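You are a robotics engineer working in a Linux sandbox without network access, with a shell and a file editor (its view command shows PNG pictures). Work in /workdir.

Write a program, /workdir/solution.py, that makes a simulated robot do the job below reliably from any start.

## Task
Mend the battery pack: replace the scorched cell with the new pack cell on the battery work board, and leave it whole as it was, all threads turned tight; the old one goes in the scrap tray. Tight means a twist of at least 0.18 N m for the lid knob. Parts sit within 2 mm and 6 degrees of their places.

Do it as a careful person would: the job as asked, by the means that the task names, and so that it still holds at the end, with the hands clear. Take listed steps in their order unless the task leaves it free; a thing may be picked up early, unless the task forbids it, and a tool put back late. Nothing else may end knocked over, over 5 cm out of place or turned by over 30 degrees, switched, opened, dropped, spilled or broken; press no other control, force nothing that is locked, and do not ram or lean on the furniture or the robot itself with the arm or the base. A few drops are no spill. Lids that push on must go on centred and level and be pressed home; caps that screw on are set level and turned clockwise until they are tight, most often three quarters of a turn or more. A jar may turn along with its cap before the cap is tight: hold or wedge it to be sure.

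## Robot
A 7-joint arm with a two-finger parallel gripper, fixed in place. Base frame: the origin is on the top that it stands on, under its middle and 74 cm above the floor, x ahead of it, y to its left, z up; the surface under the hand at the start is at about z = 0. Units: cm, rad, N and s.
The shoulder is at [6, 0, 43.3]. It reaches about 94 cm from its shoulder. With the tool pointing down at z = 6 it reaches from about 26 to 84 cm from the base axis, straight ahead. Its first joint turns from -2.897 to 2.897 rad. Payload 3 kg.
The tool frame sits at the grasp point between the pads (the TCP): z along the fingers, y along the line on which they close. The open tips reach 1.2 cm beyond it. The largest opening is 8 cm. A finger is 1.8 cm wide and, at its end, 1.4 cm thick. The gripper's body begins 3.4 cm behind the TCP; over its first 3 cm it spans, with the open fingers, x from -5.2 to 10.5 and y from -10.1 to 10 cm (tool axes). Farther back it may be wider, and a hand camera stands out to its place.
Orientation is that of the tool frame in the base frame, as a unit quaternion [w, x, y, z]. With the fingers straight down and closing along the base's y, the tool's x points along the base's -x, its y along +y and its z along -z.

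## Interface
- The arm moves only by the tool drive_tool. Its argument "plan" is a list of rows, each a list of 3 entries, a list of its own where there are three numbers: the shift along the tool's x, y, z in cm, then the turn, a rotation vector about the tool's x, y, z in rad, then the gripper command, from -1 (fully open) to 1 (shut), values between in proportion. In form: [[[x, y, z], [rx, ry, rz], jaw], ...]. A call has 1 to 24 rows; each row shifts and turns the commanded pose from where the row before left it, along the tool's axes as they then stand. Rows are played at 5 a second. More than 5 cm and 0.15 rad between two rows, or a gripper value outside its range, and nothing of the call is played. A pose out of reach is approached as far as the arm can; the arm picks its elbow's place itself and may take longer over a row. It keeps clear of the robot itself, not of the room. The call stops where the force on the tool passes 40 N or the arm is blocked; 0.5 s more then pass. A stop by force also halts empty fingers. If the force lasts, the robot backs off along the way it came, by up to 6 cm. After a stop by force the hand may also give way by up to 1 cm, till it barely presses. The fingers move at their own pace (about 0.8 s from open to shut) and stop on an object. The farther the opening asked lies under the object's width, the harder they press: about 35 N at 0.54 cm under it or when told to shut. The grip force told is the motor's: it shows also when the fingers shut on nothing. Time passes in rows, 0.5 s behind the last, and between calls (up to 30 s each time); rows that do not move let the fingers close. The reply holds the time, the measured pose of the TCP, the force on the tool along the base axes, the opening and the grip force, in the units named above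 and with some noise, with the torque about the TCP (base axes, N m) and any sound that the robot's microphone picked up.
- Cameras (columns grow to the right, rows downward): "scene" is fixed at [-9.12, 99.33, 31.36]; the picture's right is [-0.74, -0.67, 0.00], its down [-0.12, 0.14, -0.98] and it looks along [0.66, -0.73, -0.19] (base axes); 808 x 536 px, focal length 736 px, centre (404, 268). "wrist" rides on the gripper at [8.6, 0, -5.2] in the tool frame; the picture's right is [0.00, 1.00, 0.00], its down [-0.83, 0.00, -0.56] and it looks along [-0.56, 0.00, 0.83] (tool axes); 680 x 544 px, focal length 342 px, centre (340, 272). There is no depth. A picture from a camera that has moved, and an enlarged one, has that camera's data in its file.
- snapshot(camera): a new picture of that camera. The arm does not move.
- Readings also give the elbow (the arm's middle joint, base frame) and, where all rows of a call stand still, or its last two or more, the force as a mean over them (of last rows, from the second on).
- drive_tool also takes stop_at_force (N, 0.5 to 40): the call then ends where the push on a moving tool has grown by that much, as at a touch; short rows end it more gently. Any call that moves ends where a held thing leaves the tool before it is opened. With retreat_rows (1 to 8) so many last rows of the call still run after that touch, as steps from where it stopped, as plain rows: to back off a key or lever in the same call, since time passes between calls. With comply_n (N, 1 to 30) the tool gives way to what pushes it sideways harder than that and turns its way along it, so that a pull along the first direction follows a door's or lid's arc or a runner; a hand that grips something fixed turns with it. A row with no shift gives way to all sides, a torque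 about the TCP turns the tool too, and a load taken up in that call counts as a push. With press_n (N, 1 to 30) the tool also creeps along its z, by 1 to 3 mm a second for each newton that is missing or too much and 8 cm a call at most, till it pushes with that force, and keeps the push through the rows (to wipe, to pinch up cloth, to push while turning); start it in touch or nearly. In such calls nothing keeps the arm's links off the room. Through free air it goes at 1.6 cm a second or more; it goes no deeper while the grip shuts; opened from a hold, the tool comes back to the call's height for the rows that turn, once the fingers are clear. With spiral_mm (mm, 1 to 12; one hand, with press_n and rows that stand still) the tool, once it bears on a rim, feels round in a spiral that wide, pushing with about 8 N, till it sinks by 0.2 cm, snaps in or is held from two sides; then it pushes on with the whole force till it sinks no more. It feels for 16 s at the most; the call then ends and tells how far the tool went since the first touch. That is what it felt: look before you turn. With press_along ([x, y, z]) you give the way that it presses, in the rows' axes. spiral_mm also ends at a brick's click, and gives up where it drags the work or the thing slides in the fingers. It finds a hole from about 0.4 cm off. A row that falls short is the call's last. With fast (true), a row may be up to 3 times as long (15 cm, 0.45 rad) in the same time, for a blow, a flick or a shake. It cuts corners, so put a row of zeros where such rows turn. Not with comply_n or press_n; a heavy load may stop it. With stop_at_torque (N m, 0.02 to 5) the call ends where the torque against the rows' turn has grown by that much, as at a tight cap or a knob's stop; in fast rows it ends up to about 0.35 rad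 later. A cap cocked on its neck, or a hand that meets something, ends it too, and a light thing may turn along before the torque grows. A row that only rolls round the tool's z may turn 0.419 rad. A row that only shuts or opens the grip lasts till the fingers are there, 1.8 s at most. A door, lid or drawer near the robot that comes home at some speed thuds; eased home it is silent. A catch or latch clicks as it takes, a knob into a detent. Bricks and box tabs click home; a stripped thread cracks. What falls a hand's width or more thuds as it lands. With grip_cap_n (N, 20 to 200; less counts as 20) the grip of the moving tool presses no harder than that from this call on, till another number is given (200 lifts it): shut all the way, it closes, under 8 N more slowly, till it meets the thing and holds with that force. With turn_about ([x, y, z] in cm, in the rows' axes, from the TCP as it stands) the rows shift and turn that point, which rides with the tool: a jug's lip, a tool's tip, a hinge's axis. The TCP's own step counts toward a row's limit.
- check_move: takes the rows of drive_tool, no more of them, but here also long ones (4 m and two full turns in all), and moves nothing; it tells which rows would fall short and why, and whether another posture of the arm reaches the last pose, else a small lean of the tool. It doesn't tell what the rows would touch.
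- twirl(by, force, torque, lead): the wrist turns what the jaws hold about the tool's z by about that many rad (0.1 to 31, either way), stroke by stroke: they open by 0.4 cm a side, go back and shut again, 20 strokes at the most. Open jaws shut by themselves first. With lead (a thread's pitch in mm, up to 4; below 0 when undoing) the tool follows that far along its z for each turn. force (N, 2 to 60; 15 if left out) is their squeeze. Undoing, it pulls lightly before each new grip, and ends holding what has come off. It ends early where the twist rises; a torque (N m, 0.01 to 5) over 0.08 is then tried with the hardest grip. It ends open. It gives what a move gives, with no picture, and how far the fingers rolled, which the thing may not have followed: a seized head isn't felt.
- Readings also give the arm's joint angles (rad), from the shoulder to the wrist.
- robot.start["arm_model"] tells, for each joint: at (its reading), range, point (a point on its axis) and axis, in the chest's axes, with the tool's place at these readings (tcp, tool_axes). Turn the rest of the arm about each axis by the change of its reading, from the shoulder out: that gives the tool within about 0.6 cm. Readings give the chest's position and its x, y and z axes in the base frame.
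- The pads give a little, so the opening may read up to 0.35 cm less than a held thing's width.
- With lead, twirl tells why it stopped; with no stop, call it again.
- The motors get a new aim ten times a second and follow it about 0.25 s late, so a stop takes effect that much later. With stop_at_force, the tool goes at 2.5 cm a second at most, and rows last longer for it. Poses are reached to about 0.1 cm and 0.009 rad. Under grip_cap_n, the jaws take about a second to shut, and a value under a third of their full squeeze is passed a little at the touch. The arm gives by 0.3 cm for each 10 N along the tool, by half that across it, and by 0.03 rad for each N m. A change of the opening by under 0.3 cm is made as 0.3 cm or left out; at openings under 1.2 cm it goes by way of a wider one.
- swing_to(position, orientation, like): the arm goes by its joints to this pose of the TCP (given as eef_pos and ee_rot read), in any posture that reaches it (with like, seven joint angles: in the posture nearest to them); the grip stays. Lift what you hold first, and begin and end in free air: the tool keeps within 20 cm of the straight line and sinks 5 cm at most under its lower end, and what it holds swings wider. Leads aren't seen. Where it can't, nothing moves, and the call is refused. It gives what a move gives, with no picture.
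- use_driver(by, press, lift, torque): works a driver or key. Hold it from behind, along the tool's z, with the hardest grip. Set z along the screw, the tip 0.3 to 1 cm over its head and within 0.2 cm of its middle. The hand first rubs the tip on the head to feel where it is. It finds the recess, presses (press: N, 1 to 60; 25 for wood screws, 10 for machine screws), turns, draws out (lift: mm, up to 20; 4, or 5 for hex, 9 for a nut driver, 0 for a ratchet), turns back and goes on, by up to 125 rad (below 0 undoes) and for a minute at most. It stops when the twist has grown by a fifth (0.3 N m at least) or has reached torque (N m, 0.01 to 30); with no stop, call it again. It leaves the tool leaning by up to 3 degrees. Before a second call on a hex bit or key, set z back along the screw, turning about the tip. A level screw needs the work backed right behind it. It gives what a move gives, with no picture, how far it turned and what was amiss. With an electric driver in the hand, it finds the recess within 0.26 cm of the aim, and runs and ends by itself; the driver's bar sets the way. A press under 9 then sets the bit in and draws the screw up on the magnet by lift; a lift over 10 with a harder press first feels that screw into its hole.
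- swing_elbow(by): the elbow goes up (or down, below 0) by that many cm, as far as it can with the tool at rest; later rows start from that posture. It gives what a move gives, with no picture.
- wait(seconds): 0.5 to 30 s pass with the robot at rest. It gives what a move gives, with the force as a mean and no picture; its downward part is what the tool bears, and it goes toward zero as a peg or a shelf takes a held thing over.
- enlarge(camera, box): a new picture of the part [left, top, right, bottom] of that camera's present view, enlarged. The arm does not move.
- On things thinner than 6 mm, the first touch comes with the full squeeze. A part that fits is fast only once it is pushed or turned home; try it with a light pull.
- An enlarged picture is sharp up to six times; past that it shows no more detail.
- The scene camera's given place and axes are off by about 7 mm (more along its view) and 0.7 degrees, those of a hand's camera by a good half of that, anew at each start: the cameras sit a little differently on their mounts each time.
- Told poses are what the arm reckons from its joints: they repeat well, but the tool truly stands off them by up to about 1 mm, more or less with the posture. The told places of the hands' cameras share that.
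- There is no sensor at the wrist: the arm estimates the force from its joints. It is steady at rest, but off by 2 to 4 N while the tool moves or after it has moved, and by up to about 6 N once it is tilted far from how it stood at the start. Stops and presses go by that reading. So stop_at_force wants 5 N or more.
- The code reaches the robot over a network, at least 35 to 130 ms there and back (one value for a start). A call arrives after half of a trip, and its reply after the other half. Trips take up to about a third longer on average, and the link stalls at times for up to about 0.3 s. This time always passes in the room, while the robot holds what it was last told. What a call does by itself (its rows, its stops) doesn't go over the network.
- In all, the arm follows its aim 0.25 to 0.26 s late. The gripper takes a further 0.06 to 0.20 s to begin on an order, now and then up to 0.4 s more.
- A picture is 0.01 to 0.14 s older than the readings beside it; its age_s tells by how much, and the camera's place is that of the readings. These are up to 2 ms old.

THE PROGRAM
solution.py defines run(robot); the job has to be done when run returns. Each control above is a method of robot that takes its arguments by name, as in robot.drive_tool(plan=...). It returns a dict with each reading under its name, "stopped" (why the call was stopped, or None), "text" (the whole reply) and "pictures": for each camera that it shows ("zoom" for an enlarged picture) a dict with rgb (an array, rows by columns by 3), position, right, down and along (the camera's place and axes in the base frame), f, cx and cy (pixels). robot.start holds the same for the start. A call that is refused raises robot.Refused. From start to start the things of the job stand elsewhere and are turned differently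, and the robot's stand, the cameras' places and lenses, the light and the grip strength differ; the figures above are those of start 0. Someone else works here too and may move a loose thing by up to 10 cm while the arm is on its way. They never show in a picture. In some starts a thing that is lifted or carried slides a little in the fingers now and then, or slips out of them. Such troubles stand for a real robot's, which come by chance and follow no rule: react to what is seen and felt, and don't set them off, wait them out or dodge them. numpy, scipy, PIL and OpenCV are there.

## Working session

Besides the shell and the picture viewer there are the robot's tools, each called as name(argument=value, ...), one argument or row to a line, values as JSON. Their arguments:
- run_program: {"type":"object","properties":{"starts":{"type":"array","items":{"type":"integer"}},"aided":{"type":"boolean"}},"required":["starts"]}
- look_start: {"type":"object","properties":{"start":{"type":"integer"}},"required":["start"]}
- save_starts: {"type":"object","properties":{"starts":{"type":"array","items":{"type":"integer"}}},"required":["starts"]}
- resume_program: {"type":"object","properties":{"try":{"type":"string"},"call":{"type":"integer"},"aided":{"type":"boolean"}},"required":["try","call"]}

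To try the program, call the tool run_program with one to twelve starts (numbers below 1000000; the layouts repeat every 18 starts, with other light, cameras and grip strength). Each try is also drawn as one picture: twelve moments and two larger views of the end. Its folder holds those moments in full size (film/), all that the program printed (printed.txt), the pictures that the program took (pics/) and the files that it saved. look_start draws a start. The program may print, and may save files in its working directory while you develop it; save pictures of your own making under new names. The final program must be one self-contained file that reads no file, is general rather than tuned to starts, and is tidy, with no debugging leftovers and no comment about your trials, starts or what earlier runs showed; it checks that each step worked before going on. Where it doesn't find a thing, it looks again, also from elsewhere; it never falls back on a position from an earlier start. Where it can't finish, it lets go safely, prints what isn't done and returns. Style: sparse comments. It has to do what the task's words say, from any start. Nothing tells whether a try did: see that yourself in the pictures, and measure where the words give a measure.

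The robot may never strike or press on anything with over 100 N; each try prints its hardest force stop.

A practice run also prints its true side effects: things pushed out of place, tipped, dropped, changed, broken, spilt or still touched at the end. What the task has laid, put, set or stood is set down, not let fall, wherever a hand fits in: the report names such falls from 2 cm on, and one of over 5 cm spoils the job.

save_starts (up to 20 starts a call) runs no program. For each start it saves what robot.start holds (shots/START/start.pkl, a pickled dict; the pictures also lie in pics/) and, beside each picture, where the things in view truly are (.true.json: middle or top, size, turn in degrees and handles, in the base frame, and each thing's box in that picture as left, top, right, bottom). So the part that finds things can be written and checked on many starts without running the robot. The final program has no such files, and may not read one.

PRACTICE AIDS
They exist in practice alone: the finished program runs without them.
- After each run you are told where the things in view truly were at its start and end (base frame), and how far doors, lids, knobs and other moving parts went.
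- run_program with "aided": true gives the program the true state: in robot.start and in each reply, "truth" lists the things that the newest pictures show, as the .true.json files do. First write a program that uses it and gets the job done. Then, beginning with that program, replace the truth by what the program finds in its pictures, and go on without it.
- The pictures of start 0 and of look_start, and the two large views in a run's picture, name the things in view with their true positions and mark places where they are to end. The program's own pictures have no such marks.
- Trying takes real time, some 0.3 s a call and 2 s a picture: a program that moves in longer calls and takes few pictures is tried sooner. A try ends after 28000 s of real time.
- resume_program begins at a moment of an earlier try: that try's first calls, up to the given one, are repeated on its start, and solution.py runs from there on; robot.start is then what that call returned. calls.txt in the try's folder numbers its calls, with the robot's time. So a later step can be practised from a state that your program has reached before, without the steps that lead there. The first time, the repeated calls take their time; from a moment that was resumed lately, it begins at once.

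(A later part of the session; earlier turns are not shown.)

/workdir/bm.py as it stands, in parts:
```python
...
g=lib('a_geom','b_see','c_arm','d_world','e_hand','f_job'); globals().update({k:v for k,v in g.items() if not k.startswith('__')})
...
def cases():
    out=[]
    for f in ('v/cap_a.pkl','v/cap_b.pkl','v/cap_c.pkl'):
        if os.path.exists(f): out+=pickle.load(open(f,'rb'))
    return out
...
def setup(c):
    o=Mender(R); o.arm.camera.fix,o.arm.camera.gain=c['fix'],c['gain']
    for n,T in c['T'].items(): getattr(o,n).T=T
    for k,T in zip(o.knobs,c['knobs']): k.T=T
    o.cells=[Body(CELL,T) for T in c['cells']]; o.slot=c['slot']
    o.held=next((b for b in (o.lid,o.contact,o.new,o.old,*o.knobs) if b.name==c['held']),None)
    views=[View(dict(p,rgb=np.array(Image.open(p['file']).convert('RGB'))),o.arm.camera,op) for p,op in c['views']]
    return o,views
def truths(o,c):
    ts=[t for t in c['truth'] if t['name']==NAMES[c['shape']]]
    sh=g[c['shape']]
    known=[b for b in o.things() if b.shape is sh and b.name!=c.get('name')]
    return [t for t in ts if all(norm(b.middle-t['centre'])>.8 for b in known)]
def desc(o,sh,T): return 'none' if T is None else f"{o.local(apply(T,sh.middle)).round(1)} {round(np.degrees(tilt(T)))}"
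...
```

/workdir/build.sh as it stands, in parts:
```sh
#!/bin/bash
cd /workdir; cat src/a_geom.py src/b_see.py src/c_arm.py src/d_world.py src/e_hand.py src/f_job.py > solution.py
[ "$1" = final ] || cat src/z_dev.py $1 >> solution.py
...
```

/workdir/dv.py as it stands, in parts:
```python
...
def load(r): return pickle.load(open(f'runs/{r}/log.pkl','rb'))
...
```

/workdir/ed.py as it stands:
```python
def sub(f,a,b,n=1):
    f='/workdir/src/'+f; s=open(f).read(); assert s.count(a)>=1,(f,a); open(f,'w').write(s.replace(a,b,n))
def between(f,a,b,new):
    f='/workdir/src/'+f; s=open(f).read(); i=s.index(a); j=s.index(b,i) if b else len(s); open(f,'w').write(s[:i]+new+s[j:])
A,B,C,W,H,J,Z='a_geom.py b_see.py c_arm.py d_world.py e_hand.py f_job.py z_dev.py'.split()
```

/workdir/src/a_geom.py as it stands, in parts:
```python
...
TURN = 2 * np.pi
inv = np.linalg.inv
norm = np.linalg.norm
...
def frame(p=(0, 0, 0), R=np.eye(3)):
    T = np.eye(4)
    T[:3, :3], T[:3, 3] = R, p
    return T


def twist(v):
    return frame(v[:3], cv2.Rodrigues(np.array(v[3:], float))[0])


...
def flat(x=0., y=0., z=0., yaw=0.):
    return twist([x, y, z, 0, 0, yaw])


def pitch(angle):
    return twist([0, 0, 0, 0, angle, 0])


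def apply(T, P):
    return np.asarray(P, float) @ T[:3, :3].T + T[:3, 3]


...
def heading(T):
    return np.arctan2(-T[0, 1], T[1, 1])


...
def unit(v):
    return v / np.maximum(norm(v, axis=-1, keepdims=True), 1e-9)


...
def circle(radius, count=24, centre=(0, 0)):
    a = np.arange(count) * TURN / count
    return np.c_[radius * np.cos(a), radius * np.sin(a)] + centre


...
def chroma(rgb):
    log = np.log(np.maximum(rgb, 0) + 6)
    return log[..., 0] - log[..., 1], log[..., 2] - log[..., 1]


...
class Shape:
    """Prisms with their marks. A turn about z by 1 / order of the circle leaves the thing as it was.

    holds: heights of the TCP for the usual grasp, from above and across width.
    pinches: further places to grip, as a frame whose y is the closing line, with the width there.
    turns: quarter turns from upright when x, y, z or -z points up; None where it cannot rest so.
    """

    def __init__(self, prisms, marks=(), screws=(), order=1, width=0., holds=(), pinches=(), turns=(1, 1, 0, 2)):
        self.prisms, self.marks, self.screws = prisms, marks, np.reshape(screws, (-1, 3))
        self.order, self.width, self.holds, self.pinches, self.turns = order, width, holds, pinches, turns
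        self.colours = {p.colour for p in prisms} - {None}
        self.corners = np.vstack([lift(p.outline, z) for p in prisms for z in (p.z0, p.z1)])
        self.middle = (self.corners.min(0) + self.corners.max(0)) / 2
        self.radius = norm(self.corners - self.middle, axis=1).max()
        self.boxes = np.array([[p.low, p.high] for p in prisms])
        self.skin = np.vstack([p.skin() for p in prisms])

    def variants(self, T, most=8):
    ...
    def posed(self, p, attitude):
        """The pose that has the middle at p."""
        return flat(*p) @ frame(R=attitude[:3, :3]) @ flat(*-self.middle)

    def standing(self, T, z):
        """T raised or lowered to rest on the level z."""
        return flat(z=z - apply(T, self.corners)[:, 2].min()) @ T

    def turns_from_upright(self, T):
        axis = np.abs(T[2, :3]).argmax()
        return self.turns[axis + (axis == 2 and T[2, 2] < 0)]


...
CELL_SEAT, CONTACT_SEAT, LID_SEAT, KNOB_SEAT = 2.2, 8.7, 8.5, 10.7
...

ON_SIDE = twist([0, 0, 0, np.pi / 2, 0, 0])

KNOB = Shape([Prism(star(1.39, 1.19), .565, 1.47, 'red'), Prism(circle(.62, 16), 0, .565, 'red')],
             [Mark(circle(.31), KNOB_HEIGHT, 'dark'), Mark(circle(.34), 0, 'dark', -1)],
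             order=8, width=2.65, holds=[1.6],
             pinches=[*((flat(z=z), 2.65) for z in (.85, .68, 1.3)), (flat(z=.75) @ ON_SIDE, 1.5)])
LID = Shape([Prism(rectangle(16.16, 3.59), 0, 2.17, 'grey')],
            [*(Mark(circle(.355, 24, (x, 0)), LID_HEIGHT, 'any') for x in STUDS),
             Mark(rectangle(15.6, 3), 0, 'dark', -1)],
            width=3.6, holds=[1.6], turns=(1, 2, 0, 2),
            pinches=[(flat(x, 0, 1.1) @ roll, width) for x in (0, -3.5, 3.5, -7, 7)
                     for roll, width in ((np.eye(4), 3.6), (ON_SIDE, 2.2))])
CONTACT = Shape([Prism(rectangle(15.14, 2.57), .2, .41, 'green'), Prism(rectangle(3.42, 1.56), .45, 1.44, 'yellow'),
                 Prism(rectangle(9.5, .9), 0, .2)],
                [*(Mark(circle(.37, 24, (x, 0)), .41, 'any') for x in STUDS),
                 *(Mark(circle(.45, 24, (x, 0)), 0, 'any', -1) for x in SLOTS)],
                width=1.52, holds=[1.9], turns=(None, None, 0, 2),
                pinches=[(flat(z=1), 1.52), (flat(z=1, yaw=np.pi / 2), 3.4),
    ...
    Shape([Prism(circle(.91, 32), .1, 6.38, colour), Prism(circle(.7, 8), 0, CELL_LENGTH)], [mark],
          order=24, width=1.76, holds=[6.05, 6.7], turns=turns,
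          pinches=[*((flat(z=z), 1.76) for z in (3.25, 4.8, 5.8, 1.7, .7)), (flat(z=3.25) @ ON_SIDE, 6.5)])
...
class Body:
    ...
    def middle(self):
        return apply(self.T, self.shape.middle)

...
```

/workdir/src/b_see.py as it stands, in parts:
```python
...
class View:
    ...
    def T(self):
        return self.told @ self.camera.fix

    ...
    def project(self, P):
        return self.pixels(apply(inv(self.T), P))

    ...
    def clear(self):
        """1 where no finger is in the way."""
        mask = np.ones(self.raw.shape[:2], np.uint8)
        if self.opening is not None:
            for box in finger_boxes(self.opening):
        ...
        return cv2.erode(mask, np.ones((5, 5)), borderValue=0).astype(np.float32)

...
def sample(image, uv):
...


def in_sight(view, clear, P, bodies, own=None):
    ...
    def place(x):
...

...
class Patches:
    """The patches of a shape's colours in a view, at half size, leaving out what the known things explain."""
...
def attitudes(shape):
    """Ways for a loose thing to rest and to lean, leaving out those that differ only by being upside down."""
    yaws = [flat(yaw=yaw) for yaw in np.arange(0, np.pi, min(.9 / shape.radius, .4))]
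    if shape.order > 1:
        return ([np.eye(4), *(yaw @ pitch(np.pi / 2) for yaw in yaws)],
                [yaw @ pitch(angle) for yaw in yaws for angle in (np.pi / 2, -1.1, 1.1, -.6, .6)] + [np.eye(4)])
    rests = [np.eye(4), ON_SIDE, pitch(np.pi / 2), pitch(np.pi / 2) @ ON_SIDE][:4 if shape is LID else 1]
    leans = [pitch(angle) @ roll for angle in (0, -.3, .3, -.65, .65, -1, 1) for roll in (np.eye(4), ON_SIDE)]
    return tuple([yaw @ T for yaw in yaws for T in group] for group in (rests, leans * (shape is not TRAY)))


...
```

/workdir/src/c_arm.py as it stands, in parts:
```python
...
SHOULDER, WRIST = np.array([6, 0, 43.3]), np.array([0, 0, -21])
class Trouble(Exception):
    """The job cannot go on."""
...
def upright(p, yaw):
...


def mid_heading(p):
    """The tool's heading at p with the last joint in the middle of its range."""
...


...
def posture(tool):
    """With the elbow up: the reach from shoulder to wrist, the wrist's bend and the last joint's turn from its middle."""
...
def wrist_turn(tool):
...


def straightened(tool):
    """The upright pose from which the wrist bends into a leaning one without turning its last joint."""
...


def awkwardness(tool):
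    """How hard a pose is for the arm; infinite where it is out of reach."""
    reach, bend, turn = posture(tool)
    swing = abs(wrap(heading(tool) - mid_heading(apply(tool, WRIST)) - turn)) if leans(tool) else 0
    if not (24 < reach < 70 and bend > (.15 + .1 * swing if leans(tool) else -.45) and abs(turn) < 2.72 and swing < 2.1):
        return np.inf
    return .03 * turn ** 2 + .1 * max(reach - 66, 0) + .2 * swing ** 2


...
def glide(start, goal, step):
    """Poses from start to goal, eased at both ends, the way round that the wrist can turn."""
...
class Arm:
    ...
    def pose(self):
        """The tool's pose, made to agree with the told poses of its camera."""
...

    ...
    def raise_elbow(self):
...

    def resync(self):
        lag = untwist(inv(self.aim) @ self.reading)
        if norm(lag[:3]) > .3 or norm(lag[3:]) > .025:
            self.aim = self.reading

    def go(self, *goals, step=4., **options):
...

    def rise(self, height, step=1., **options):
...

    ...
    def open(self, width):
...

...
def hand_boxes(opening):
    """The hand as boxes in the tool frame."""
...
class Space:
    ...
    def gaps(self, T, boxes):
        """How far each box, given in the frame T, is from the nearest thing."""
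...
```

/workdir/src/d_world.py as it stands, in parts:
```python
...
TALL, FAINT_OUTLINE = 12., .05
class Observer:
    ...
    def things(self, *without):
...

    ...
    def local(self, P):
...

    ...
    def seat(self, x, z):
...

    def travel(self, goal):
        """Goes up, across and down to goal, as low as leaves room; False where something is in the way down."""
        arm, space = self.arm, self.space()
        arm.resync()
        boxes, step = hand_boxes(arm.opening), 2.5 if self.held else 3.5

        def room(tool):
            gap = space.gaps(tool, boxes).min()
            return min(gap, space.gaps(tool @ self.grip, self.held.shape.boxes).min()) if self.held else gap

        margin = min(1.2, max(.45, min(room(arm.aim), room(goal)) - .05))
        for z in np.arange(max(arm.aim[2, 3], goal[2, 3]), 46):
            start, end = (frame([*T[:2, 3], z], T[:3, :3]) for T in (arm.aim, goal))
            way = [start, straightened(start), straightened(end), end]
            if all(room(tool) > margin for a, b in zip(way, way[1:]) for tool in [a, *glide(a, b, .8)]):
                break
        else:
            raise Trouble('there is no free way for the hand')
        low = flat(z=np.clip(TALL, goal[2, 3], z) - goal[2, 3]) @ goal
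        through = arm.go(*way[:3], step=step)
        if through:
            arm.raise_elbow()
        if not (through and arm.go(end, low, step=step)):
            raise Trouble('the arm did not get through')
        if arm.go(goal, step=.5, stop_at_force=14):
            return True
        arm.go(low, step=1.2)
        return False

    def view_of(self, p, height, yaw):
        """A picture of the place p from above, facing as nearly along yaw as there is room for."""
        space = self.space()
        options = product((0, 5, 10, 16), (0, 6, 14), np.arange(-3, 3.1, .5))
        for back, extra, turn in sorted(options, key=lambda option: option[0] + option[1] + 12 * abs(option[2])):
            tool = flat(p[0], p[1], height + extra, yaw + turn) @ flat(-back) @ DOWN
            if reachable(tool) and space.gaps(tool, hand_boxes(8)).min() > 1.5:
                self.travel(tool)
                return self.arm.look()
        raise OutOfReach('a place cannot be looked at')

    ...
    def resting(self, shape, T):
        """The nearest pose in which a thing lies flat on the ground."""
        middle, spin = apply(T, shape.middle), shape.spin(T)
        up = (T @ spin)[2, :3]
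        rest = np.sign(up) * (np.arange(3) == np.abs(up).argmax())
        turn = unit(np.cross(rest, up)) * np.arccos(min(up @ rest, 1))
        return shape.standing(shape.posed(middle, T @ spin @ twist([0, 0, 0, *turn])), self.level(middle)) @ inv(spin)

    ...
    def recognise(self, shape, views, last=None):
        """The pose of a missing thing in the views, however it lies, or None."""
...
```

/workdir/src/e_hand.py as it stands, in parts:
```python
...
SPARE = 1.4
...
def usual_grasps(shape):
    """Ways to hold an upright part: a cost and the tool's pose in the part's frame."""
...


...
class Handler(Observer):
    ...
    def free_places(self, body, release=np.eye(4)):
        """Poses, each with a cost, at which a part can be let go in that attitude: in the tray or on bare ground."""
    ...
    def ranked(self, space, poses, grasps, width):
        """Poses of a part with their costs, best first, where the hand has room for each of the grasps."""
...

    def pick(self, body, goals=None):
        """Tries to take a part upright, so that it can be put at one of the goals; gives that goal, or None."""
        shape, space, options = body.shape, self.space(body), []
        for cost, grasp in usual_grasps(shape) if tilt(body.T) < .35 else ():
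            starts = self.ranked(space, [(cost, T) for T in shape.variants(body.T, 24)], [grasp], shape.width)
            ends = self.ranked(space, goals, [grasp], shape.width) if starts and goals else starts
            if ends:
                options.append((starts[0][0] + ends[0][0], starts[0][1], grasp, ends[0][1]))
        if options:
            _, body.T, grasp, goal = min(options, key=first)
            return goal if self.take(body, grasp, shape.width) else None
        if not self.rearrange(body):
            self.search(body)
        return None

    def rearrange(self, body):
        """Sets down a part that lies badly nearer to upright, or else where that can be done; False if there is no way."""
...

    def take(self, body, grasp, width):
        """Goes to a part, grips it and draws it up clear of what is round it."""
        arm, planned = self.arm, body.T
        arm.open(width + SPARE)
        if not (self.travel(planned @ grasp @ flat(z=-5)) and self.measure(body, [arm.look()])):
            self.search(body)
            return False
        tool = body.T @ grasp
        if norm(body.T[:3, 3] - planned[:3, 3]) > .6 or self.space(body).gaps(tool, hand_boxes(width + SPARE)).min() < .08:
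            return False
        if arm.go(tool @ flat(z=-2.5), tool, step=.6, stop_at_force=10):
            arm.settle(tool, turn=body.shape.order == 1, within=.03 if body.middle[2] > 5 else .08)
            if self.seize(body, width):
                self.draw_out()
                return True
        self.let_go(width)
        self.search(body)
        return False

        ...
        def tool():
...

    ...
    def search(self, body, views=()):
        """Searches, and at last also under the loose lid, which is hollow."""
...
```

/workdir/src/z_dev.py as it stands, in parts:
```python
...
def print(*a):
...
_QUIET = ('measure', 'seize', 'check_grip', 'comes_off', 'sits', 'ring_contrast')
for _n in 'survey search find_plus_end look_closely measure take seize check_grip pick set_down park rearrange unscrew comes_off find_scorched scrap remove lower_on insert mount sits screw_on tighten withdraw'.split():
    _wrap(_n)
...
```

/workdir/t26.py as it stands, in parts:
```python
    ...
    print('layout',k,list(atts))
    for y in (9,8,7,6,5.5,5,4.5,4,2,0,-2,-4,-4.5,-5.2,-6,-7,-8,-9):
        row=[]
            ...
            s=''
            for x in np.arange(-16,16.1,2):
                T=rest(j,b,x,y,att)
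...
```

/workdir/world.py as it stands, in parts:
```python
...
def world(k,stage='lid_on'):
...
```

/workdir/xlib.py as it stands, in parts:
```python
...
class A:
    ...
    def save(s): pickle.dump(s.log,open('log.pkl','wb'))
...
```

```bash
cd /workdir; for r in 1 4 8; do echo == $r; grep "<< search contact\|TRUTH\|INJECT\|Stopped\|<< look_closely contact" runs/018_start$r/log.txt | sed -n '/INJECT\|contact/p' | sed "s/TRUTH.*('contact board', \(array([^)]*), [0-9]*\)).*/T \1/" | cut -c1-200 | tail -7; done; cat cap.py | head -40; cat b3.py; ls -la v/cap*
```

```text
== 1
<< search contact board  [ -11.44   -5.95    2.6  -110.9    99.19] cpu 7.9
T array([-11.7,  -5.2,   2.4]), 99
<< search contact board  [ -11.44   -5.97    2.61 -111.1    99.15] cpu 7.6
T array([-11.7,  -5.2,   2.4]), 99
<< search contact board  [ -11.44   -5.97    2.63 -110.05   98.99] cpu 7.6
T array([-11.7,  -5.2,   2.4]), 99
Stopped: repeated attempts failed. Not done: take off the contact board; tell which cell is scorched; put the scorched cell in the tray; put the new cell in; put back the contact board; put back the l
== 4
<< search contact board  [  -6.51   -8.53    1.18 -174.22  108.16] cpu 9.2
T array([-6.4, -9.2,  1. ]), 114
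<< search contact board  [  -6.53   -8.53    1.19 -172.72  110.21] cpu 8.8
T array([-6.4, -9.2,  1. ]), 114
<< search contact board  [  -6.51   -8.53    1.21 -172.44  110.52] cpu 8.8
T array([-6.4, -9.2,  1. ]), 114
Stopped: repeated attempts failed. Not done: put back the contact board; put back the lid; screw on the first lid knob; screw on the second lid knob; tighten the second lid knob; tighten the first lid
== 8
INJECT lid off at [-5.4 -4.8 13.6] 0.0
INJECT contact board back at [ 0.   0.1 14.3] 0.0
Stopped: the contact board was not found. Not done: put back the contact board; put back the lid; screw on the first lid knob; screw on the second lid knob; tighten the second lid knob; tighten the fi
"""capture the inputs of recognise / measure in recorded runs"""
import sys,pickle
from rp import *
out=[]
for run in sys.argv[2:]:
    state={}
    def hook(g):
        V=g['View']; vi=V.__init__
        def init(s,picture,camera,opening=None): vi(s,picture,camera,opening); s.pic={k:v for k,v in picture.items() if k!='rgb'}
        V.__init__=init
        def note(kind,job,shape,views,**k):
            r=job.robot; truth={}
            for i in range(max(r.n-14,0),r.n+1):
                if any(v.pic['file']==p.get('file') for v in views for p in (r.rec[i][2].get('pictures') or {}).values()):
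                    for t in r.rec[i][2].get('truth') or ():
                        if 'centre' in t: truth[(t['name'],*np.round(t['centre']))]=t
            names='bench case tray lid contact new old'.split()
            out.append(dict(kind=kind,run=run,n=r.n,shape=[n for n in 'KNOB LID CONTACT CELL OLD_CELL TRAY CASE'.split() if g[n] is shape][0],
              views=[(v.pic,v.opening) for v in views],fix=job.arm.camera.fix,gain=job.arm.camera.gain,T={n:getattr(job,n).T for n in names},
              knobs=[k.T for k in job.knobs],cells=[c.T for c in job.cells],slot=job.slot,truth=list(truth.values()),held=job.held.name if job.held else None,**k))
        O=g['Observer']; rc,ms=O.recognise,O.measure
        def recognise(job,shape,views,last=None):
            T=rc(job,shape,views,last); note('rec',job,shape,views,last=last,found=T); return T
        def measure(job,body,views,reach=.5):
            T=body.T; ok=ms(job,body,views,reach)
            if body.shape is not g['CASE']: note('meas',job,body.shape,views,last=T,found=body.T,ok=ok,name=body.name)
            return ok
        O.recognise,O.measure=recognise,measure
    job,g,rec=replay(run,hook=hook); print(run,job.robot.n,len(rec),len(out),flush=True)
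pickle.dump(out,open(sys.argv[1],'wb'))
from bm import *
C=cases(); sel=[int(a) for a in sys.argv[1:]]
if len(sel)==2 and sel[1]==2: sel=[i for i,c in enumerate(C) if c['kind']=='rec' and c['shape']!='TRAY' and not(21<i<29 or 100<i<109 or 121<i<130 or 310<i<325)][sel[0]::2]
for i in sel:
    c=C[i]; o,views=setup(c); sh=g[c['shape']]; t=time.time(); T=o.recognise(sh,views,c['last']); v,ts=judge(o,c,T)
    tr=sorted(o.trials,key=first,reverse=True)
    other=next((s for s,U in tr if norm(apply(U,sh.middle)-apply(tr[0][1],sh.middle))>.5 or abs(tilt(U)-tilt(tr[0][1]))>.3 and sh.order<9),0)
    print(i,c['shape'],v,desc(o,sh,T),'%.2f/%.2f'%(tr[0][0] if tr else 0,other),len(tr),'%.0fs'%(time.time()-t),'' if v=='ok  ' else [(o.local(t['centre']).round(1).tolist(),t['tilt']) for t in ts],flush=True)
-rw-r--r-- 1 agent agent 524101 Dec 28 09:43 v/cap_a.pkl
-rw-r--r-- 1 agent agent 635129 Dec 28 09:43 v/cap_b.pkl
```

```bash
cd /workdir; (timeout 560 python3 cap.py v/cap_c1.pkl 018_start8 > v/c1.txt 2>&1 & timeout 560 python3 cap.py v/cap_c2.pkl 018_start1 018_start4 > v/c2.txt 2>&1; wait); cat v/c1.txt v/c2.txt
```

```text
Trouble the contact board was not found
018_start8 543 544 33
Trouble repeated attempts failed
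018_start1 359 361 25
Trouble repeated attempts failed
018_start4 659 661 69
```

```bash
cd /workdir; python3 - <<'E'
import pickle
pickle.dump(pickle.load(open('v/cap_c1.pkl','rb'))+pickle.load(open('v/cap_c2.pkl','rb')),open('v/cap_c.pkl','wb'))
E
sed -i 's/for y in (9,8,7,6,5.5,5,4.5,4,2,0,-2,-4,-4.5,-5.2,-6,-7,-8,-9):/for y in (12,10,8,6,4.95,0,-4.95,-7,-9):/; s/np.arange(-16,16.1,2)/np.arange(-18,18.1,3)/' t26.py
(python3 t26.py cell 1 > v/o0.txt; python3 t26.py pcb 1 >> v/o0.txt) & python3 t26.py lid 1; wait; cat v/o0.txt
```

```text
layout 1 ['up', 'inv', 'side']
12.0 ############# | ############# | #############
10.0 ############# | ############# | #############
 8.0 ############# | ############# | #############
 6.0 oo000###0     | 00001###1     | 111111#11    
 5.0 00            | 00            | 11           
 0.0               |               |              
-5.0 00            | 00            | 11         11
-7.0 ############# | ############# | #############
-9.0 ############# | ############# | 111111##21111
layout 1 ['up', 'along', '45']
12.0 ooooooooooooo | 1###########1 | 111##########
10.0 ooooooooooooo | 1###########1 | 11#######1111
 8.0 ooooooooooooo | 1111111111111 | 1111#####1111
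 6.0 ooooooooooo   | 1111111111    | 1111#    11  
 5.0 ooooooooooo   | 1111#####1    | 1111      #  
 0.0   o       o   |               |              
-5.0 ooooooooooooo | 11111111#111# | 111      #   
-7.0 oooooooooooo0 | 11111111#111# |              
-9.0 oooooooooooo0 | 11111111#1111 | 11111111111##
layout 1 ['up', 'inv']
12.0 ############# | #############
10.0 0000#####0000 | #############
 8.0 0000#####0000 | #############
 6.0 oo0000000     | 00002###22222
 5.0 oo0######     | 00202###222  
 0.0   #           |   0       #  
-5.0 oo0#######o0# | 00202###22222
-7.0 000000000000# | #############
-9.0 ooo0000000o## | 000220##22222
```

```bash
cd /workdir; python3 - <<'E'
from ed import *
# rests
sub(A,'''    turns: quarter turns from upright when x, y, z or -z points up; None where it cannot rest so.
    """

    def __init__(self, prisms, marks=(), screws=(), order=1, width=0., holds=(), pinches=(), turns=(1, 1, 0, 2)):
        self.prisms, self.marks, self.screws = prisms, marks, np.reshape(screws, (-1, 3))
''','''    turns: quarter turns from upright when x, y, z or -z points up; None where it cannot be set down so.
    rests: further attitudes in which it can lie.
    """

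    def __init__(self, prisms, marks=(), screws=(), order=1, width=0., holds=(), pinches=(), turns=(1, 1, 0, 2), rests=()):
        self.prisms, self.marks, self.screws = prisms, marks, np.reshape(screws, (-1, 3))
        self.rests = [np.eye(4), *rests]
        self.ups = np.array([[0, 0, -1], *(T[2, :3] for T in self.rests)])
''')
print(open('src/a_geom.py').read().count('ON_SIDE'))
E
grep -n "def fit" -A75 src/b_see.py | head -100
```

```text
6
166:def fit(views, loose, others=(), reaches=(.5, .25, .12, .06), camera_slack=None):
167-    """Shifts bodies till their edges match the views; gives the share of each one's edges that do.
168-
169-    loose holds a body, how far each of its six coordinates may be off, and optionally the frame that these refer to.
170-    """
171-    bodies = [entry[0] for entry in loose]
172-    pivots = [entry[2] if len(entry) > 2 else entry[0].T for entry in loose]
173-    tails = [inv(pivot) @ body.T for pivot, body in zip(pivots, bodies)]
174-    camera, first_fix = views[0].camera, views[0].camera.fix
175-    slack = np.array([entry[1] for entry in loose] + [camera_slack or [0] * 6], float)
176-    x = np.zeros(np.count_nonzero(slack))
177-
178-    def place(x):
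179-        v = slack.copy()
180-        v[slack > 0] *= x
181-        for body, pivot, tail, step in zip(bodies, pivots, tails, v):
182-            body.T = pivot @ twist(step) @ tail
183-        camera.fix = first_fix @ twist(v[-1])
184-
185-    def misses(x):
186-        place(x)
187-        return np.concatenate([((view.project(apply(body.T, rows[:, :3])) - rows[:, 3:5]) * rows[:, 5:7]).sum(1)
188-                               for view, body, rows, _ in seen])
189-
190-    for reach in reaches:
191-        seen = [(view, body, *observe(view, body, [b for b in (*bodies, *others) if b is not body], reach))
192-                for view in views for body in bodies]
193-        weight = np.concatenate([rows[:, 7] for _, _, rows, _ in seen])
194-        for spread in (max(1., 12 * reach), max(.7, 6 * reach), .7):
195-            miss = misses(x)
196-            J = np.stack([(misses(x + 1e-3 * step) - miss) / 1e-3 for step in np.eye(len(x))], 1)
197-            w = weight / (1 + (miss / spread) ** 2)
198-            x = x - np.linalg.solve(J.T @ (w[:, None] * J) + np.eye(len(x)), J.T @ (w * miss) + x)
199-    good = (np.abs(misses(x)) < 1.2) * (weight > .3)
200-    owner = np.concatenate([np.full(len(rows), bodies.index(body)) for _, body, rows, _ in seen])
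201-    return [good[owner == i].sum() / max(20, sum(n for _, b, _, n in seen if b is body)) for i, body in enumerate(bodies)]
202-
203-
204-def on_ground(body, slack=1.):
205-    """An entry for fit that lets a thing slide and turn as it could where it rests."""
206-    axis = body.T[:3, 2]
207-    rolls = body.shape is KNOB and abs(axis[2]) < .1
208-    turns = body.shape.order < 9 or abs(axis[2]) < .9
209-    return body, slack * np.array([1, 1, 0, .3 * rolls, 0, .3 * turns]), flat(*body.middle, np.arctan2(axis[1], axis[0]))
210-
211-
212-class Patches:
213-    """The patches of a shape's colours in a view, at half size, leaving out what the known things explain."""
214-
215-    def __init__(self, view, shape, known):
216-        rgb, valid = view.rgb, view.clear()[::2, ::2] > 0
217-        mask = cv2.GaussianBlur(np.max([share(rgb, colour) for colour in shape.colours], 0), (0, 0), 2)[::2, ::2] > .45
218-        mask = ndimage.binary_fill_holes(ndimage.binary_opening(mask) if shape is LID else mask)
219-        for body in known:
220-            free = cv2.dilate(view.silhouette(body, 2), np.ones((5, 5))) == 0
221-            if body.shape.colours & shape.colours:
222-                valid &= free
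223-            elif body.shape is not BENCH:
224-                valid &= free | mask
225-        self.view, self.valid = view, valid.astype(np.uint8)
226-        _, self.labels, stats, self.centres = cv2.connectedComponentsWithStats((mask & valid).astype(np.uint8))
227-        self.areas = np.r_[0, stats[1:, cv2.CC_STAT_AREA]]
228-        self.support = np.where(cv2.dilate(np.float32(self.labels > 0), np.ones((7, 7))) > 0, 1, self.valid * -1.)
229-
230-    def compare(self, body):
231-        """The areas shared and covered by the body's silhouette and the patches it meets, and their offset."""
232-        drawn = self.view.silhouette(body, 2) & self.valid
233-        counts = np.bincount(self.labels[drawn > 0], minlength=len(self.areas))
234-        areas, shared = self.areas * (counts > .1 * np.minimum(self.areas, counts.sum())), counts[1:].sum()
235-        if not areas.any():
236-            return 0, counts.sum(), None
237-        moments = cv2.moments(drawn)
238-        offset = areas @ self.centres / areas.sum() - np.array([moments['m10'], moments['m01']]) / moments['m00']
239-        return shared, max(areas.sum(), shared) + counts[0], 2 * offset
240-
241-
```

```bash
cd /workdir; python3 - <<'E'
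from ed import *
sub(A,'''    rests: further attitudes in which it can lie.
    """

    def __init__(self, prisms, marks=(), screws=(), order=1, width=0., holds=(), pinches=(), turns=(1, 1, 0, 2), rests=()):
        self.prisms, self.marks, self.screws = prisms, marks, np.reshape(screws, (-1, 3))
        self.rests = [np.eye(4), *rests]
        self.ups = np.array([[0, 0, -1], *(T[2, :3] for T in self.rests)])
''','''    sides: the ways it can lie other than upright and upside down.
    """

    def __init__(self, prisms, marks=(), screws=(), order=1, width=0., holds=(), pinches=(), turns=(1, 1, 0, 2), sides=()):
        self.prisms, self.marks, self.screws = prisms, marks, np.reshape(screws, (-1, 3))
        self.sides, self.ups = sides, np.array([[0, 0, 1], [0, 0, -1], *(T[2, :3] for T in sides)])
''')
sub(A,"ON_SIDE = twist([0, 0, 0, np.pi / 2, 0, 0])\n","ON_SIDE, ON_EDGE, ON_RIM = twist([0, 0, 0, np.pi / 2, 0, 0]), twist([0, 0, 0, 1.98, 0, 0]), pitch(-np.pi / 2)\n")
sub(A,"order=8, width=2.65, holds=[1.6],","order=8, width=2.65, holds=[1.6], sides=[ON_RIM],")
sub(A,"width=3.6, holds=[1.6], turns=(1, 2, 0, 2),","width=3.6, holds=[1.6, 2.8], turns=(1, 2, 0, 2), sides=[ON_SIDE, inv(ON_SIDE), ON_RIM, inv(ON_RIM)],")
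sub(A,"turns=(None, None, 0, 2),","turns=(None, None, 0, 2), sides=[ON_EDGE, inv(ON_EDGE)],")
sub(A,"holds=[6.05, 6.7], turns=turns,","holds=[6.05, 6.7], turns=turns, sides=[ON_RIM],")
sub(B,"    rests = [np.eye(4), ON_SIDE, pitch(np.pi / 2), pitch(np.pi / 2) @ ON_SIDE][:4 if shape is LID else 1]\n","    rests = [np.eye(4), *shape.sides]\n")
sub(W,"        rest = np.sign(up) * (np.arange(3) == np.abs(up).argmax())\n","        rest = shape.ups[(shape.ups @ up).argmax()]\n")
sub(C,"    return .03 * turn ** 2 + .1 * max(reach - 66, 0) + .2 * swing ** 2","    return .03 * turn ** 2 + .1 * max(reach - 66, 0) + .2 * swing ** 2 + 4 * max(.15 - bend, 0)")
sub(C,'''    def resync(self):''','''    def unwind(self):
        """Goes up as far as it can and then, by its joints, into the usual posture."""
        self.rise(max(30 - self.aim[2, 3], 0), step=1.5)
        out = unit((self.aim[:3, 3] - SHOULDER) * [1, 1, 0])
        p = SHOULDER + 45 * out
        x, y, z, w = Rotation.from_matrix(upright(p, mid_heading(p))[:3, :3]).as_quat().tolist()
        like = [float(np.arctan2(out[1], out[0])), 0, 0, 2.2, 0, 1, -.785]
        self.reply = self.robot.swing_to(position=p.tolist(), orientation=[w, x, y, z], like=like)
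        self.aim = self.reading

    def resync(self):''')
between(W,"    def travel(self, goal):","    def view_of",'''    def route(self, goal):
        """Poses up, across and above goal, as low as leaves room."""
        arm, space = self.arm, self.space()
        boxes = hand_boxes(arm.opening)

        def room(tool):
            gap = space.gaps(tool, boxes).min()
            return min(gap, space.gaps(tool @ self.grip, self.held.shape.boxes).min()) if self.held else gap

        margin = min(1.2, max(.45, min(room(arm.aim), room(goal)) - .05))
        far = norm((goal - arm.aim)[:2, 3]) > 6 or abs(wrist_turn(goal) - wrist_turn(arm.aim)) > .4
        for z in np.arange(max(arm.aim[2, 3], goal[2, 3]), 46):
            start, end = (frame([*T[:2, 3], z], T[:3, :3]) for T in (arm.aim, goal))
            way = [start, straightened(start), straightened(end), end]
            # A long move with hand and forearm nearly in line can roll the wrist over.
            if far and any(posture(tool)[1] < .2 for tool in [way[1], *glide(*way[1:3], 4)]):
                continue
            if all(room(tool) > margin for a, b in zip(way, way[1:]) for tool in [a, *glide(a, b, .8)]):
                return way
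        raise Trouble('there is no free way for the hand')

    def travel(self, goal):
        """Goes up, across and down to goal; False where something is in the way down."""
        arm, step = self.arm, 2.5 if self.held else 3.5
        for _ in range(3):
            arm.resync()
            *way, end = self.route(goal)
            low = flat(z=np.clip(TALL, goal[2, 3], end[2, 3]) - goal[2, 3]) @ goal
            if arm.go(*way, step=step):
                arm.raise_elbow()
                if arm.go(end, low, step=step):
                    break
            arm.unwind()
        else:
            raise Trouble('the arm did not get through')
        if arm.go(goal, step=.5, stop_at_force=14):
            return True
        arm.go(low, step=1.2)
        return False

''')
sub(H,'''        if not self.rearrange(body):
            self.search(body)
        return None
''','''        if not self.rearrange(body):
            self.nudge(body)
            self.search(body)
        return None
''')
sub(H,'''    def take(self, body, grasp, width):''','''    def plan_push(self, body):
        """The shut hand's first and last pose for pushing a part off its edge, or else towards a free place."""
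        shape, whole, rest = body.shape, self.space(), self.space(body)
        on_edge = shape.turns_from_upright(body.T) is None
        places = self.ranked(rest, self.free_places(body), [usual_grasps(shape)[0][1]], shape.width)
        wish = -body.T[:3, 2] if on_edge or not places else apply(places[0][1], shape.middle) - body.middle
        skin, options = apply(body.T, shape.skin), []
        for turn, depth in product(np.arange(-5, 6) * TURN / 16, (1.1, .6)):
            line = flat(*body.middle[:2], 0, np.arctan2(wish[1], wish[0]) + turn)
            met = apply(inv(line), skin)
            met = met[np.abs(met[:, 1]) < 1.5]
            stroke = flat(*line[:2, 0] * (3.6 if on_edge else 7), .5 * depth)
            if not on_edge and any(rest.gaps(flat(*line[:2, 0] * s, .5) @ body.T, shape.boxes).min() < .1 for s in (2, 4, 6)):
                continue
            for yaw in np.arange(16) * TURN / 16:
                start = line @ upright([met[:, 0].min() - 2.1, 0, met[:, 2].max() - depth + 1.2], yaw)
                cost = whole.cost(start, 0) + rest.cost(stroke @ start, 0) + 3 * turn ** 2 - depth + abs(np.sin(2 * yaw))
                options.append((cost, start, stroke @ start))
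        cost, *ends = min(options, key=first, default=[np.inf])
        return ends if np.isfinite(cost) else None

    def nudge(self, body):
        """Pushes a part that the fingers cannot get round."""
        arm, ends = self.arm, self.plan_push(body)
        if ends:
            arm.open(0)
            if self.travel(ends[0]):
                arm.go(ends[1], step=.3, stop_at_force=9)
                body.T = flat(*(arm.aim - ends[0])[:2, 3] * .7) @ body.T
                arm.rise(5)
            arm.open(body.shape.width + SPARE)

    def take(self, body, grasp, width):''')
sub(Z,"pick set_down","pick nudge set_down")
E
cat > t27.py <<'E'
from world import *
j=world(1); j.knobs[1].T=j.bench.T@flat(20,-15,0); j.knobs[0].T=j.bench.T@flat(25,-15,0); j.lid.T=j.bench.T@flat(-25,-18,0)
def show(b):
    t=time.time(); e=j.plan_push(b); L=inv(j.bench.T)
    print(b.name,j.local(b.middle),'->',e and [(L@x)[:3,3].round(1).tolist() for x in e],e and round(np.degrees(heading(L@e[0]))),'%.1fs'%(time.time()-t))
for x,y,yaw,z in ((-6.4,-9.2,-3,0),(-6.4,-9.2,0,0),(-11.7,-5.2,-1.9,1.4),(0,8,0,1.4),(0,-7,0,0),(0,-7,3.14,0),(14,-10,1,0)):
    j.contact.T=j.bench.T@CONTACT.standing(CONTACT.posed([x,y,0],flat(yaw=yaw)@ON_EDGE),z); show(j.contact)
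j.contact.T=j.bench.T@CONTACT.standing(CONTACT.posed([0,-7,0],pitch(np.pi)),0); show(j.contact)
j.contact.T=j.seat(0,CONTACT_SEAT)
for x,y,z in ((0,-7,0),(0,8,1.4),(-9,10,1.4),(3,-9,0)):
    j.lid.T=j.bench.T@flat(x,y,z); show(j.lid)
j.lid.T=j.seat(0,LID_SEAT)
for x,y,z in ((-8,6,1.4),(0,8,1.4),(0,-7,0),(-10,0,2.2),(8,6,1.4)):
    j.knobs[0].T=j.bench.T@KNOB.standing(flat(x,y,0)@pitch(.63),z); show(j.knobs[0])
E
python3 t27.py
```

```text
contact board [-6.4  -9.2   1.06] -> [[-6.8, -6.2, 3.0], [-6.3, -9.7, 3.3]] 76 2.0s
contact board [-6.4  -9.2   1.06] -> [[-6.4, -12.3, 2.5], [-6.4, -8.7, 3.1]] 90 1.7s
contact board [-11.7   -5.2    2.46] -> [[-14.6, -4.2, 3.9], [-11.2, -5.4, 4.5]] 71 1.7s
contact board [-0.    8.    2.46] -> [[-0.0, 4.9, 4.4], [-0.0, 8.5, 4.7]] 90 2.3s
contact board [-0.   -7.    1.06] -> [[-0.0, -10.1, 2.5], [-0.0, -6.5, 3.1]] 90 2.0s
contact board [-0.   -7.    1.06] -> [[9.7, -7.0, 2.5], [6.1, -7.0, 3.1]] 90 2.2s
contact board [ 14.   -10.     1.06] -> [[7.2, -14.7, 2.5], [10.2, -12.6, 3.1]] -55 0.8s
contact board [-0.   -7.    0.72] -> [[-9.7, -8.4, 2.0], [-2.7, -7.4, 2.3]] 98 2.1s
lid [-0.   -7.    1.08] -> [[10.2, -7.0, 2.3], [3.2, -7.0, 2.8]] 90 2.4s
lid [-0.    8.    2.48] -> None None 1.1s
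lid [-9.   10.    2.48] -> [[-19.2, 8.2, 3.7], [-12.3, 9.4, 4.2]] 100 1.3s
lid [ 3.   -9.    1.08] -> [[-7.2, -9.0, 2.3], [-0.2, -9.0, 2.8]] 90 1.7s
first lid knob [-7.57  6.    2.36] -> None None 1.2s
first lid knob [0.43 8.   2.36] -> None None 1.9s
first lid knob [ 0.43 -7.    0.96] -> None None 2.5s
first lid knob [-9.57  0.    3.16] -> None None 1.5s
first lid knob [8.43 6.   2.36] -> None None 1.4s
```

```bash
cd /workdir; python3 - <<'E'
from bm import *
C=cases()
print([i for i,c in enumerate(C) if c['kind']=='rec' and c['shape']=='CONTACT' and c['run'].startswith('018')],[ (c['run'][-1],c['last'] is None) for i,c in enumerate(C) if c['kind']=='rec' and c['shape']=='CONTACT' and c['run'].startswith('018')])
print([i for i,c in enumerate(C) if c['kind']=='rec' and c['shape'] in('CONTACT',) and not c['run'].startswith('018')])
print([i for i,c in enumerate(C) if c['kind']=='rec' and c['shape'] in('LID',)])
E
```

```text
[382, 383, 384, 385, 386, 387, 390, 391, 392, 393, 394, 405, 406, 407, 408, 409, 410, 411, 412, 413, 414, 415, 416, 417, 418, 419, 430, 450, 451, 452, 453, 454, 455, 456, 457, 458, 459, 460, 461, 462, 463] [('8', False), ('8', False), ('8', False), ('8', False), ('8', False), ('8', False), ('8', False), ('8', False), ('8', False), ('8', False), ('8', False), ('1', False), ('1', False), ('1', False), ('1', False), ('1', False), ('1', False), ('1', False), ('1', False), ('1', False), ('1', False), ('1', False), ('1', False), ('1', False), ('1', False), ('1', False), ('4', False), ('4', False), ('4', False), ('4', False), ('4', False), ('4', False), ('4', False), ('4', False), ('4', False), ('4', False), ('4', False), ('4', False), ('4', False), ('4', False), ('4', False)]
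[80, 99, 100, 101, 102, 103, 104, 105, 106, 107, 108, 142, 172, 211, 221, 258, 284, 335]
[19, 20, 21, 22, 23, 24, 25, 26, 27, 28, 37, 119, 121, 123, 124, 126, 127, 128, 130, 186, 224, 287, 288, 289, 370, 428]
```

```bash
cd /workdir; python3 - <<'E'
from ed import *
between(H,"    def plan_push(self, body):","    def take(self",'''    def pushes(self, body, way, length, spread):
        """Pushes on a part roughly along way, each with a cost and the shut hand's first and last pose."""
        whole, rest, skin = self.space(), self.space(body), apply(body.T, body.shape.skin)
        for turn, depth in product(np.arange(-spread, spread + 1) * TURN / 16, (1.1, .6)):
            line = flat(*body.middle[:2], 0, np.arctan2(way[1], way[0]) + turn)
            met = apply(inv(line), skin)
            met, stroke = met[np.abs(met[:, 1]) < 1.5], flat(*line[:2, 0] * length, .5 * depth)
            if all(rest.gaps(flat(*line[:2, 0] * s, .5) @ body.T, body.shape.boxes).min() > .1 for s in np.arange(2, length - 2)):
                for yaw in np.arange(16) * TURN / 16:
                    start = line @ upright([met[:, 0].min() - 2.1, 0, met[:, 2].max() - depth + 1.2], yaw)
                    cost = whole.cost(start, 0) + rest.cost(stroke @ start, 0) + 3 * turn ** 2 - depth + abs(np.sin(2 * yaw))
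                    yield cost, start, stroke @ start

    def nudge(self, body):
        """Pushes a part that the fingers cannot get round: off its edge, or else towards a free place."""
        arm, shape = self.arm, body.shape
        places = self.ranked(self.space(body), self.free_places(body), [usual_grasps(shape)[0][1]], shape.width)
        wishes = [(-body.T[:3, 2], 3.6, 2)] * (shape.turns_from_upright(body.T) is None)
        wishes += [(apply(T, shape.middle) - body.middle, 7.5, 5) for _, T in places[:1]]
        for wish in wishes:
            cost, start, end = min(self.pushes(body, *wish), key=first, default=(np.inf, None, None))
            if np.isfinite(cost):
                arm.open(0)
                if self.travel(start):
                    arm.go(end, step=.3, stop_at_force=9)
                    body.T = flat(*.7 * (arm.aim - start)[:2, 3]) @ body.T
                    arm.rise(5)
                arm.open(shape.width + SPARE)
                return

''')
E
python3 b3.py 382 383 385 390 392 405 406 410 430 450 455 > v/o0.txt & python3 b3.py 80 99 100 142 172 211 221 258 284 335 19 20 37 119 186 224 287 370 428; wait; cat v/o0.txt
```

```text
80 CONTACT ok   none 0.00/0.00 7 1s 
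99 CONTACT ok   [ 1.1 -6.5  0.8] 176 0.60/0.40 37 11s 
100 CONTACT ok   [ 1.1 -6.5  0.9] 176 0.60/0.28 37 10s 
142 CONTACT ok   [ -1.  -11.6   0.9] 176 0.66/0.39 36 8s 
172 CONTACT ok   [-11.2  -7.3   0.7] 0 0.28/0.08 38 9s 
211 CONTACT ok   [-0.1  0.   9.5] 0 0.53/0.16 31 7s 
221 CONTACT ok   [-21.1 -10.4   0.7] 0 0.31/0.12 38 10s 
258 CONTACT ok   [-19.9 -12.3   0.7] 0 0.35/0.08 22 6s 
284 CONTACT ok   [-17.4 -17.7   0.7] 0 0.61/0.10 38 10s 
335 CONTACT ok   [-19.  -15.1   0.7] 0 0.52/0.08 38 9s 
19 LID ok   [ 0.  -0.   9.6] 0 0.69/0.11 22 6s 
20 LID ok   [ 0.1 -0.   9.6] 0 0.64/0.15 18 5s 
37 LID ok   [ -3.3 -23.4   1.1] 0 0.62/0.15 33 8s 
119 LID ok   [0.1 0.  9.6] 0 0.69/0.20 26 7s 
186 LID ok   [  0.8 -12.4   1.1] 0 0.35/0.15 34 8s 
224 LID ok   [  3.3 -15.    1.1] 0 0.63/0.15 33 7s 
287 LID ok   [-0.1 -0.   9.6] 1 0.68/0.13 22 6s 
370 LID ok   [-0.  -0.1  9.7] 0 0.69/0.19 18 6s 
428 LID ok   [-6.1 -6.2  1.9] 149 0.75/0.23 37 8s 
382 CONTACT MISS none 0.00/0.00 7 2s [([0.0, -7.1, 1.0], 114)]
383 CONTACT MISS none 0.00/0.00 7 2s [([0.0, -7.1, 1.0], 114)]
385 CONTACT MISS none 0.00/0.00 7 2s [([0.0, -7.1, 1.0], 114)]
390 CONTACT ok   [-0.  -7.1  1.1] 113 0.27/0.14 29 6s 
392 CONTACT MISS none 0.00/0.00 7 2s [([0.0, -7.1, 1.0], 114)]
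405 CONTACT MISS none 0.05/0.05 38 9s [([-11.7, -5.2, 2.4], 99)]
406 CONTACT ok   [-11.7  -5.3   2.5] 99 0.13/0.06 30 7s 
410 CONTACT ok   [-11.7  -5.3   2.5] 100 0.13/0.07 30 7s 
430 CONTACT BAD  [-8.6 -9.4  1.2] 105 0.27/0.27 39 10s [([-6.4, -9.2, 1.0], 114)]
450 CONTACT ok   [-6.4 -9.2  1.1] 113 0.42/0.13 38 10s 
455 CONTACT ok   [-6.4 -9.2  1.1] 113 0.41/0.14 38 10s 
```

```bash
cd /workdir; cat > b7.py <<'E'
from bm import *
C=cases(); ims=[]
for i in map(int,sys.argv[1:]):
    c=C[i]; o,views=setup(c); sh=g[c['shape']]; t=truths(o,c)[0]
    print(i,'last',desc(o,sh,c['last']),[o.local(v.tool[:3,3]).round(0).tolist() for v in views])
    for v in views[:3]:
        P=Patches(v,sh,o.things()); im=np.clip(v.rgb,0,255).astype(np.uint8).copy()
        m=cv2.resize(np.uint8(P.labels>0),im.shape[1::-1],interpolation=0); e=m-cv2.erode(m,np.ones((3,3))); im[e>0]=[255,0,255]
        u=v.project(np.array(t['centre'])).astype(int); cv2.circle(im,tuple(map(int,u)),4,(255,0,0),1); ims.append(cv2.resize(im,(510,408),interpolation=cv2.INTER_AREA))
    while len(ims)%3: ims.append(0*ims[0])
Image.fromarray(np.vstack([np.hstack(ims[i:i+3]) for i in range(0,len(ims),3)])).save('v/a.png')
E
python3 b7.py 382 392 405
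```

```text
382 last [ 0.   0.2 13. ] 0 [[0.0, 0.0, 21.0], [0.0, 0.0, 21.0], [0.0, 0.0, 21.0]]
392 last [ 0.3 -5.1  0.7] 0 [[0.0, -5.0, 17.0], [0.0, -5.0, 17.0], [0.0, -5.0, 17.0]]
405 last [-17.1 -10.9  13. ] 0 [[-17.0, -11.0, 21.0], [-17.0, -11.0, 21.0], [-17.0, -11.0, 21.0]]
```

View /workdir/v/a.png

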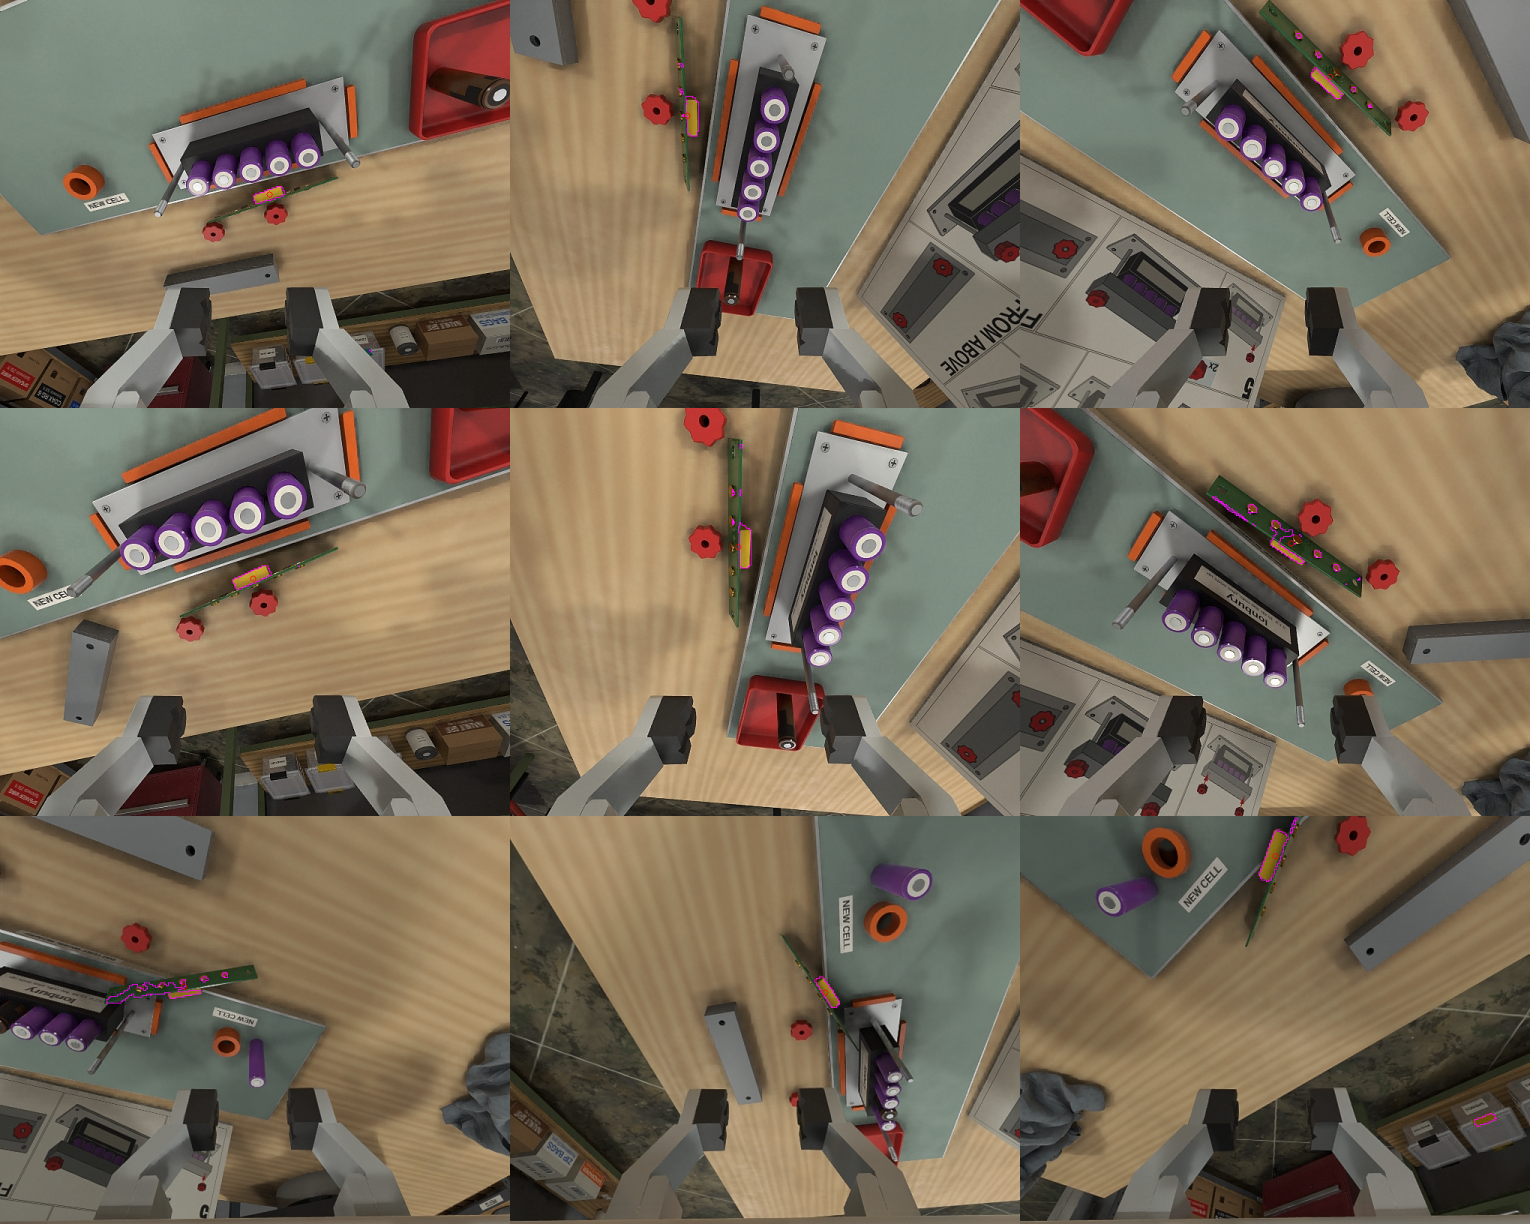

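```bash
cd /workdir; cat > b8.py <<'E'
from bm import *
C=cases()
for i,j in ((390,390),(392,390),(382,390),(406,406),(405,406),(450,450),(99,99),(172,172),(211,211),(284,284)):
    o,views=setup(C[j]); T=o.recognise(CONTACT,views,C[j]['last']) if (j not in globals().setdefault('K',{})) else K[j]; K[j]=T
    o,views=setup(C[i]); out=[]
    for v in views:
        up=(apply(inv(T),v.T[:3,3])[2]>0)
        P=apply(T,[[x,y,.41 if up else .2] for x in np.arange(-6,6.1,.3) for y in (-.9,.9) if abs(x)>2])
        ok=in_sight(v,v.clear(),P,o.things())
        if ok.sum()>10:
            rgb=sample(cv2.blur(v.rgb,(3,3)),v.project(P[ok])); u,w=chroma(rgb); out.append('%s %.2f %.2f L%3.0f'%('top' if up else 'und',np.median(u),np.median(w),np.median(rgb[:,1])))
    print(i,' | '.join(out))
E
python3 b8.py
```

```text
390 und -0.63 -0.59 L 42 | und -0.15 -0.51 L 56
392 top 0.08 -0.33 L 70 | und -0.07 -0.46 L 80 | und -0.33 -0.53 L 58
382 top 0.15 -0.35 L 66 | und -0.00 -0.42 L 82 | und -0.14 -0.47 L 70
406 top -0.03 -0.27 L 46 | top -0.02 -0.28 L 53 | und -0.35 -0.52 L 58
405 und -0.38 -0.53 L 54 | und -0.09 -0.36 L 70 | und -0.07 -0.39 L 76
450 und -0.70 -0.48 L 35 | und -0.56 -0.58 L 33 | und -0.04 -0.43 L 59
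99 und -0.44 -0.33 L 94 | und -0.93 -0.56 L 75 | und -0.95 -0.57 L 75
172 top 0.12 -0.70 L 88 | top 0.11 -0.67 L 89 | top 0.18 -0.76 L 81
211 top 0.18 -0.80 L 97 | top 0.16 -0.70 L 98 | top 0.07 -0.75 L 83
284 top 0.11 -0.77 L 82 | top 0.13 -0.74 L 92 | top 0.08 -0.52 L200
```

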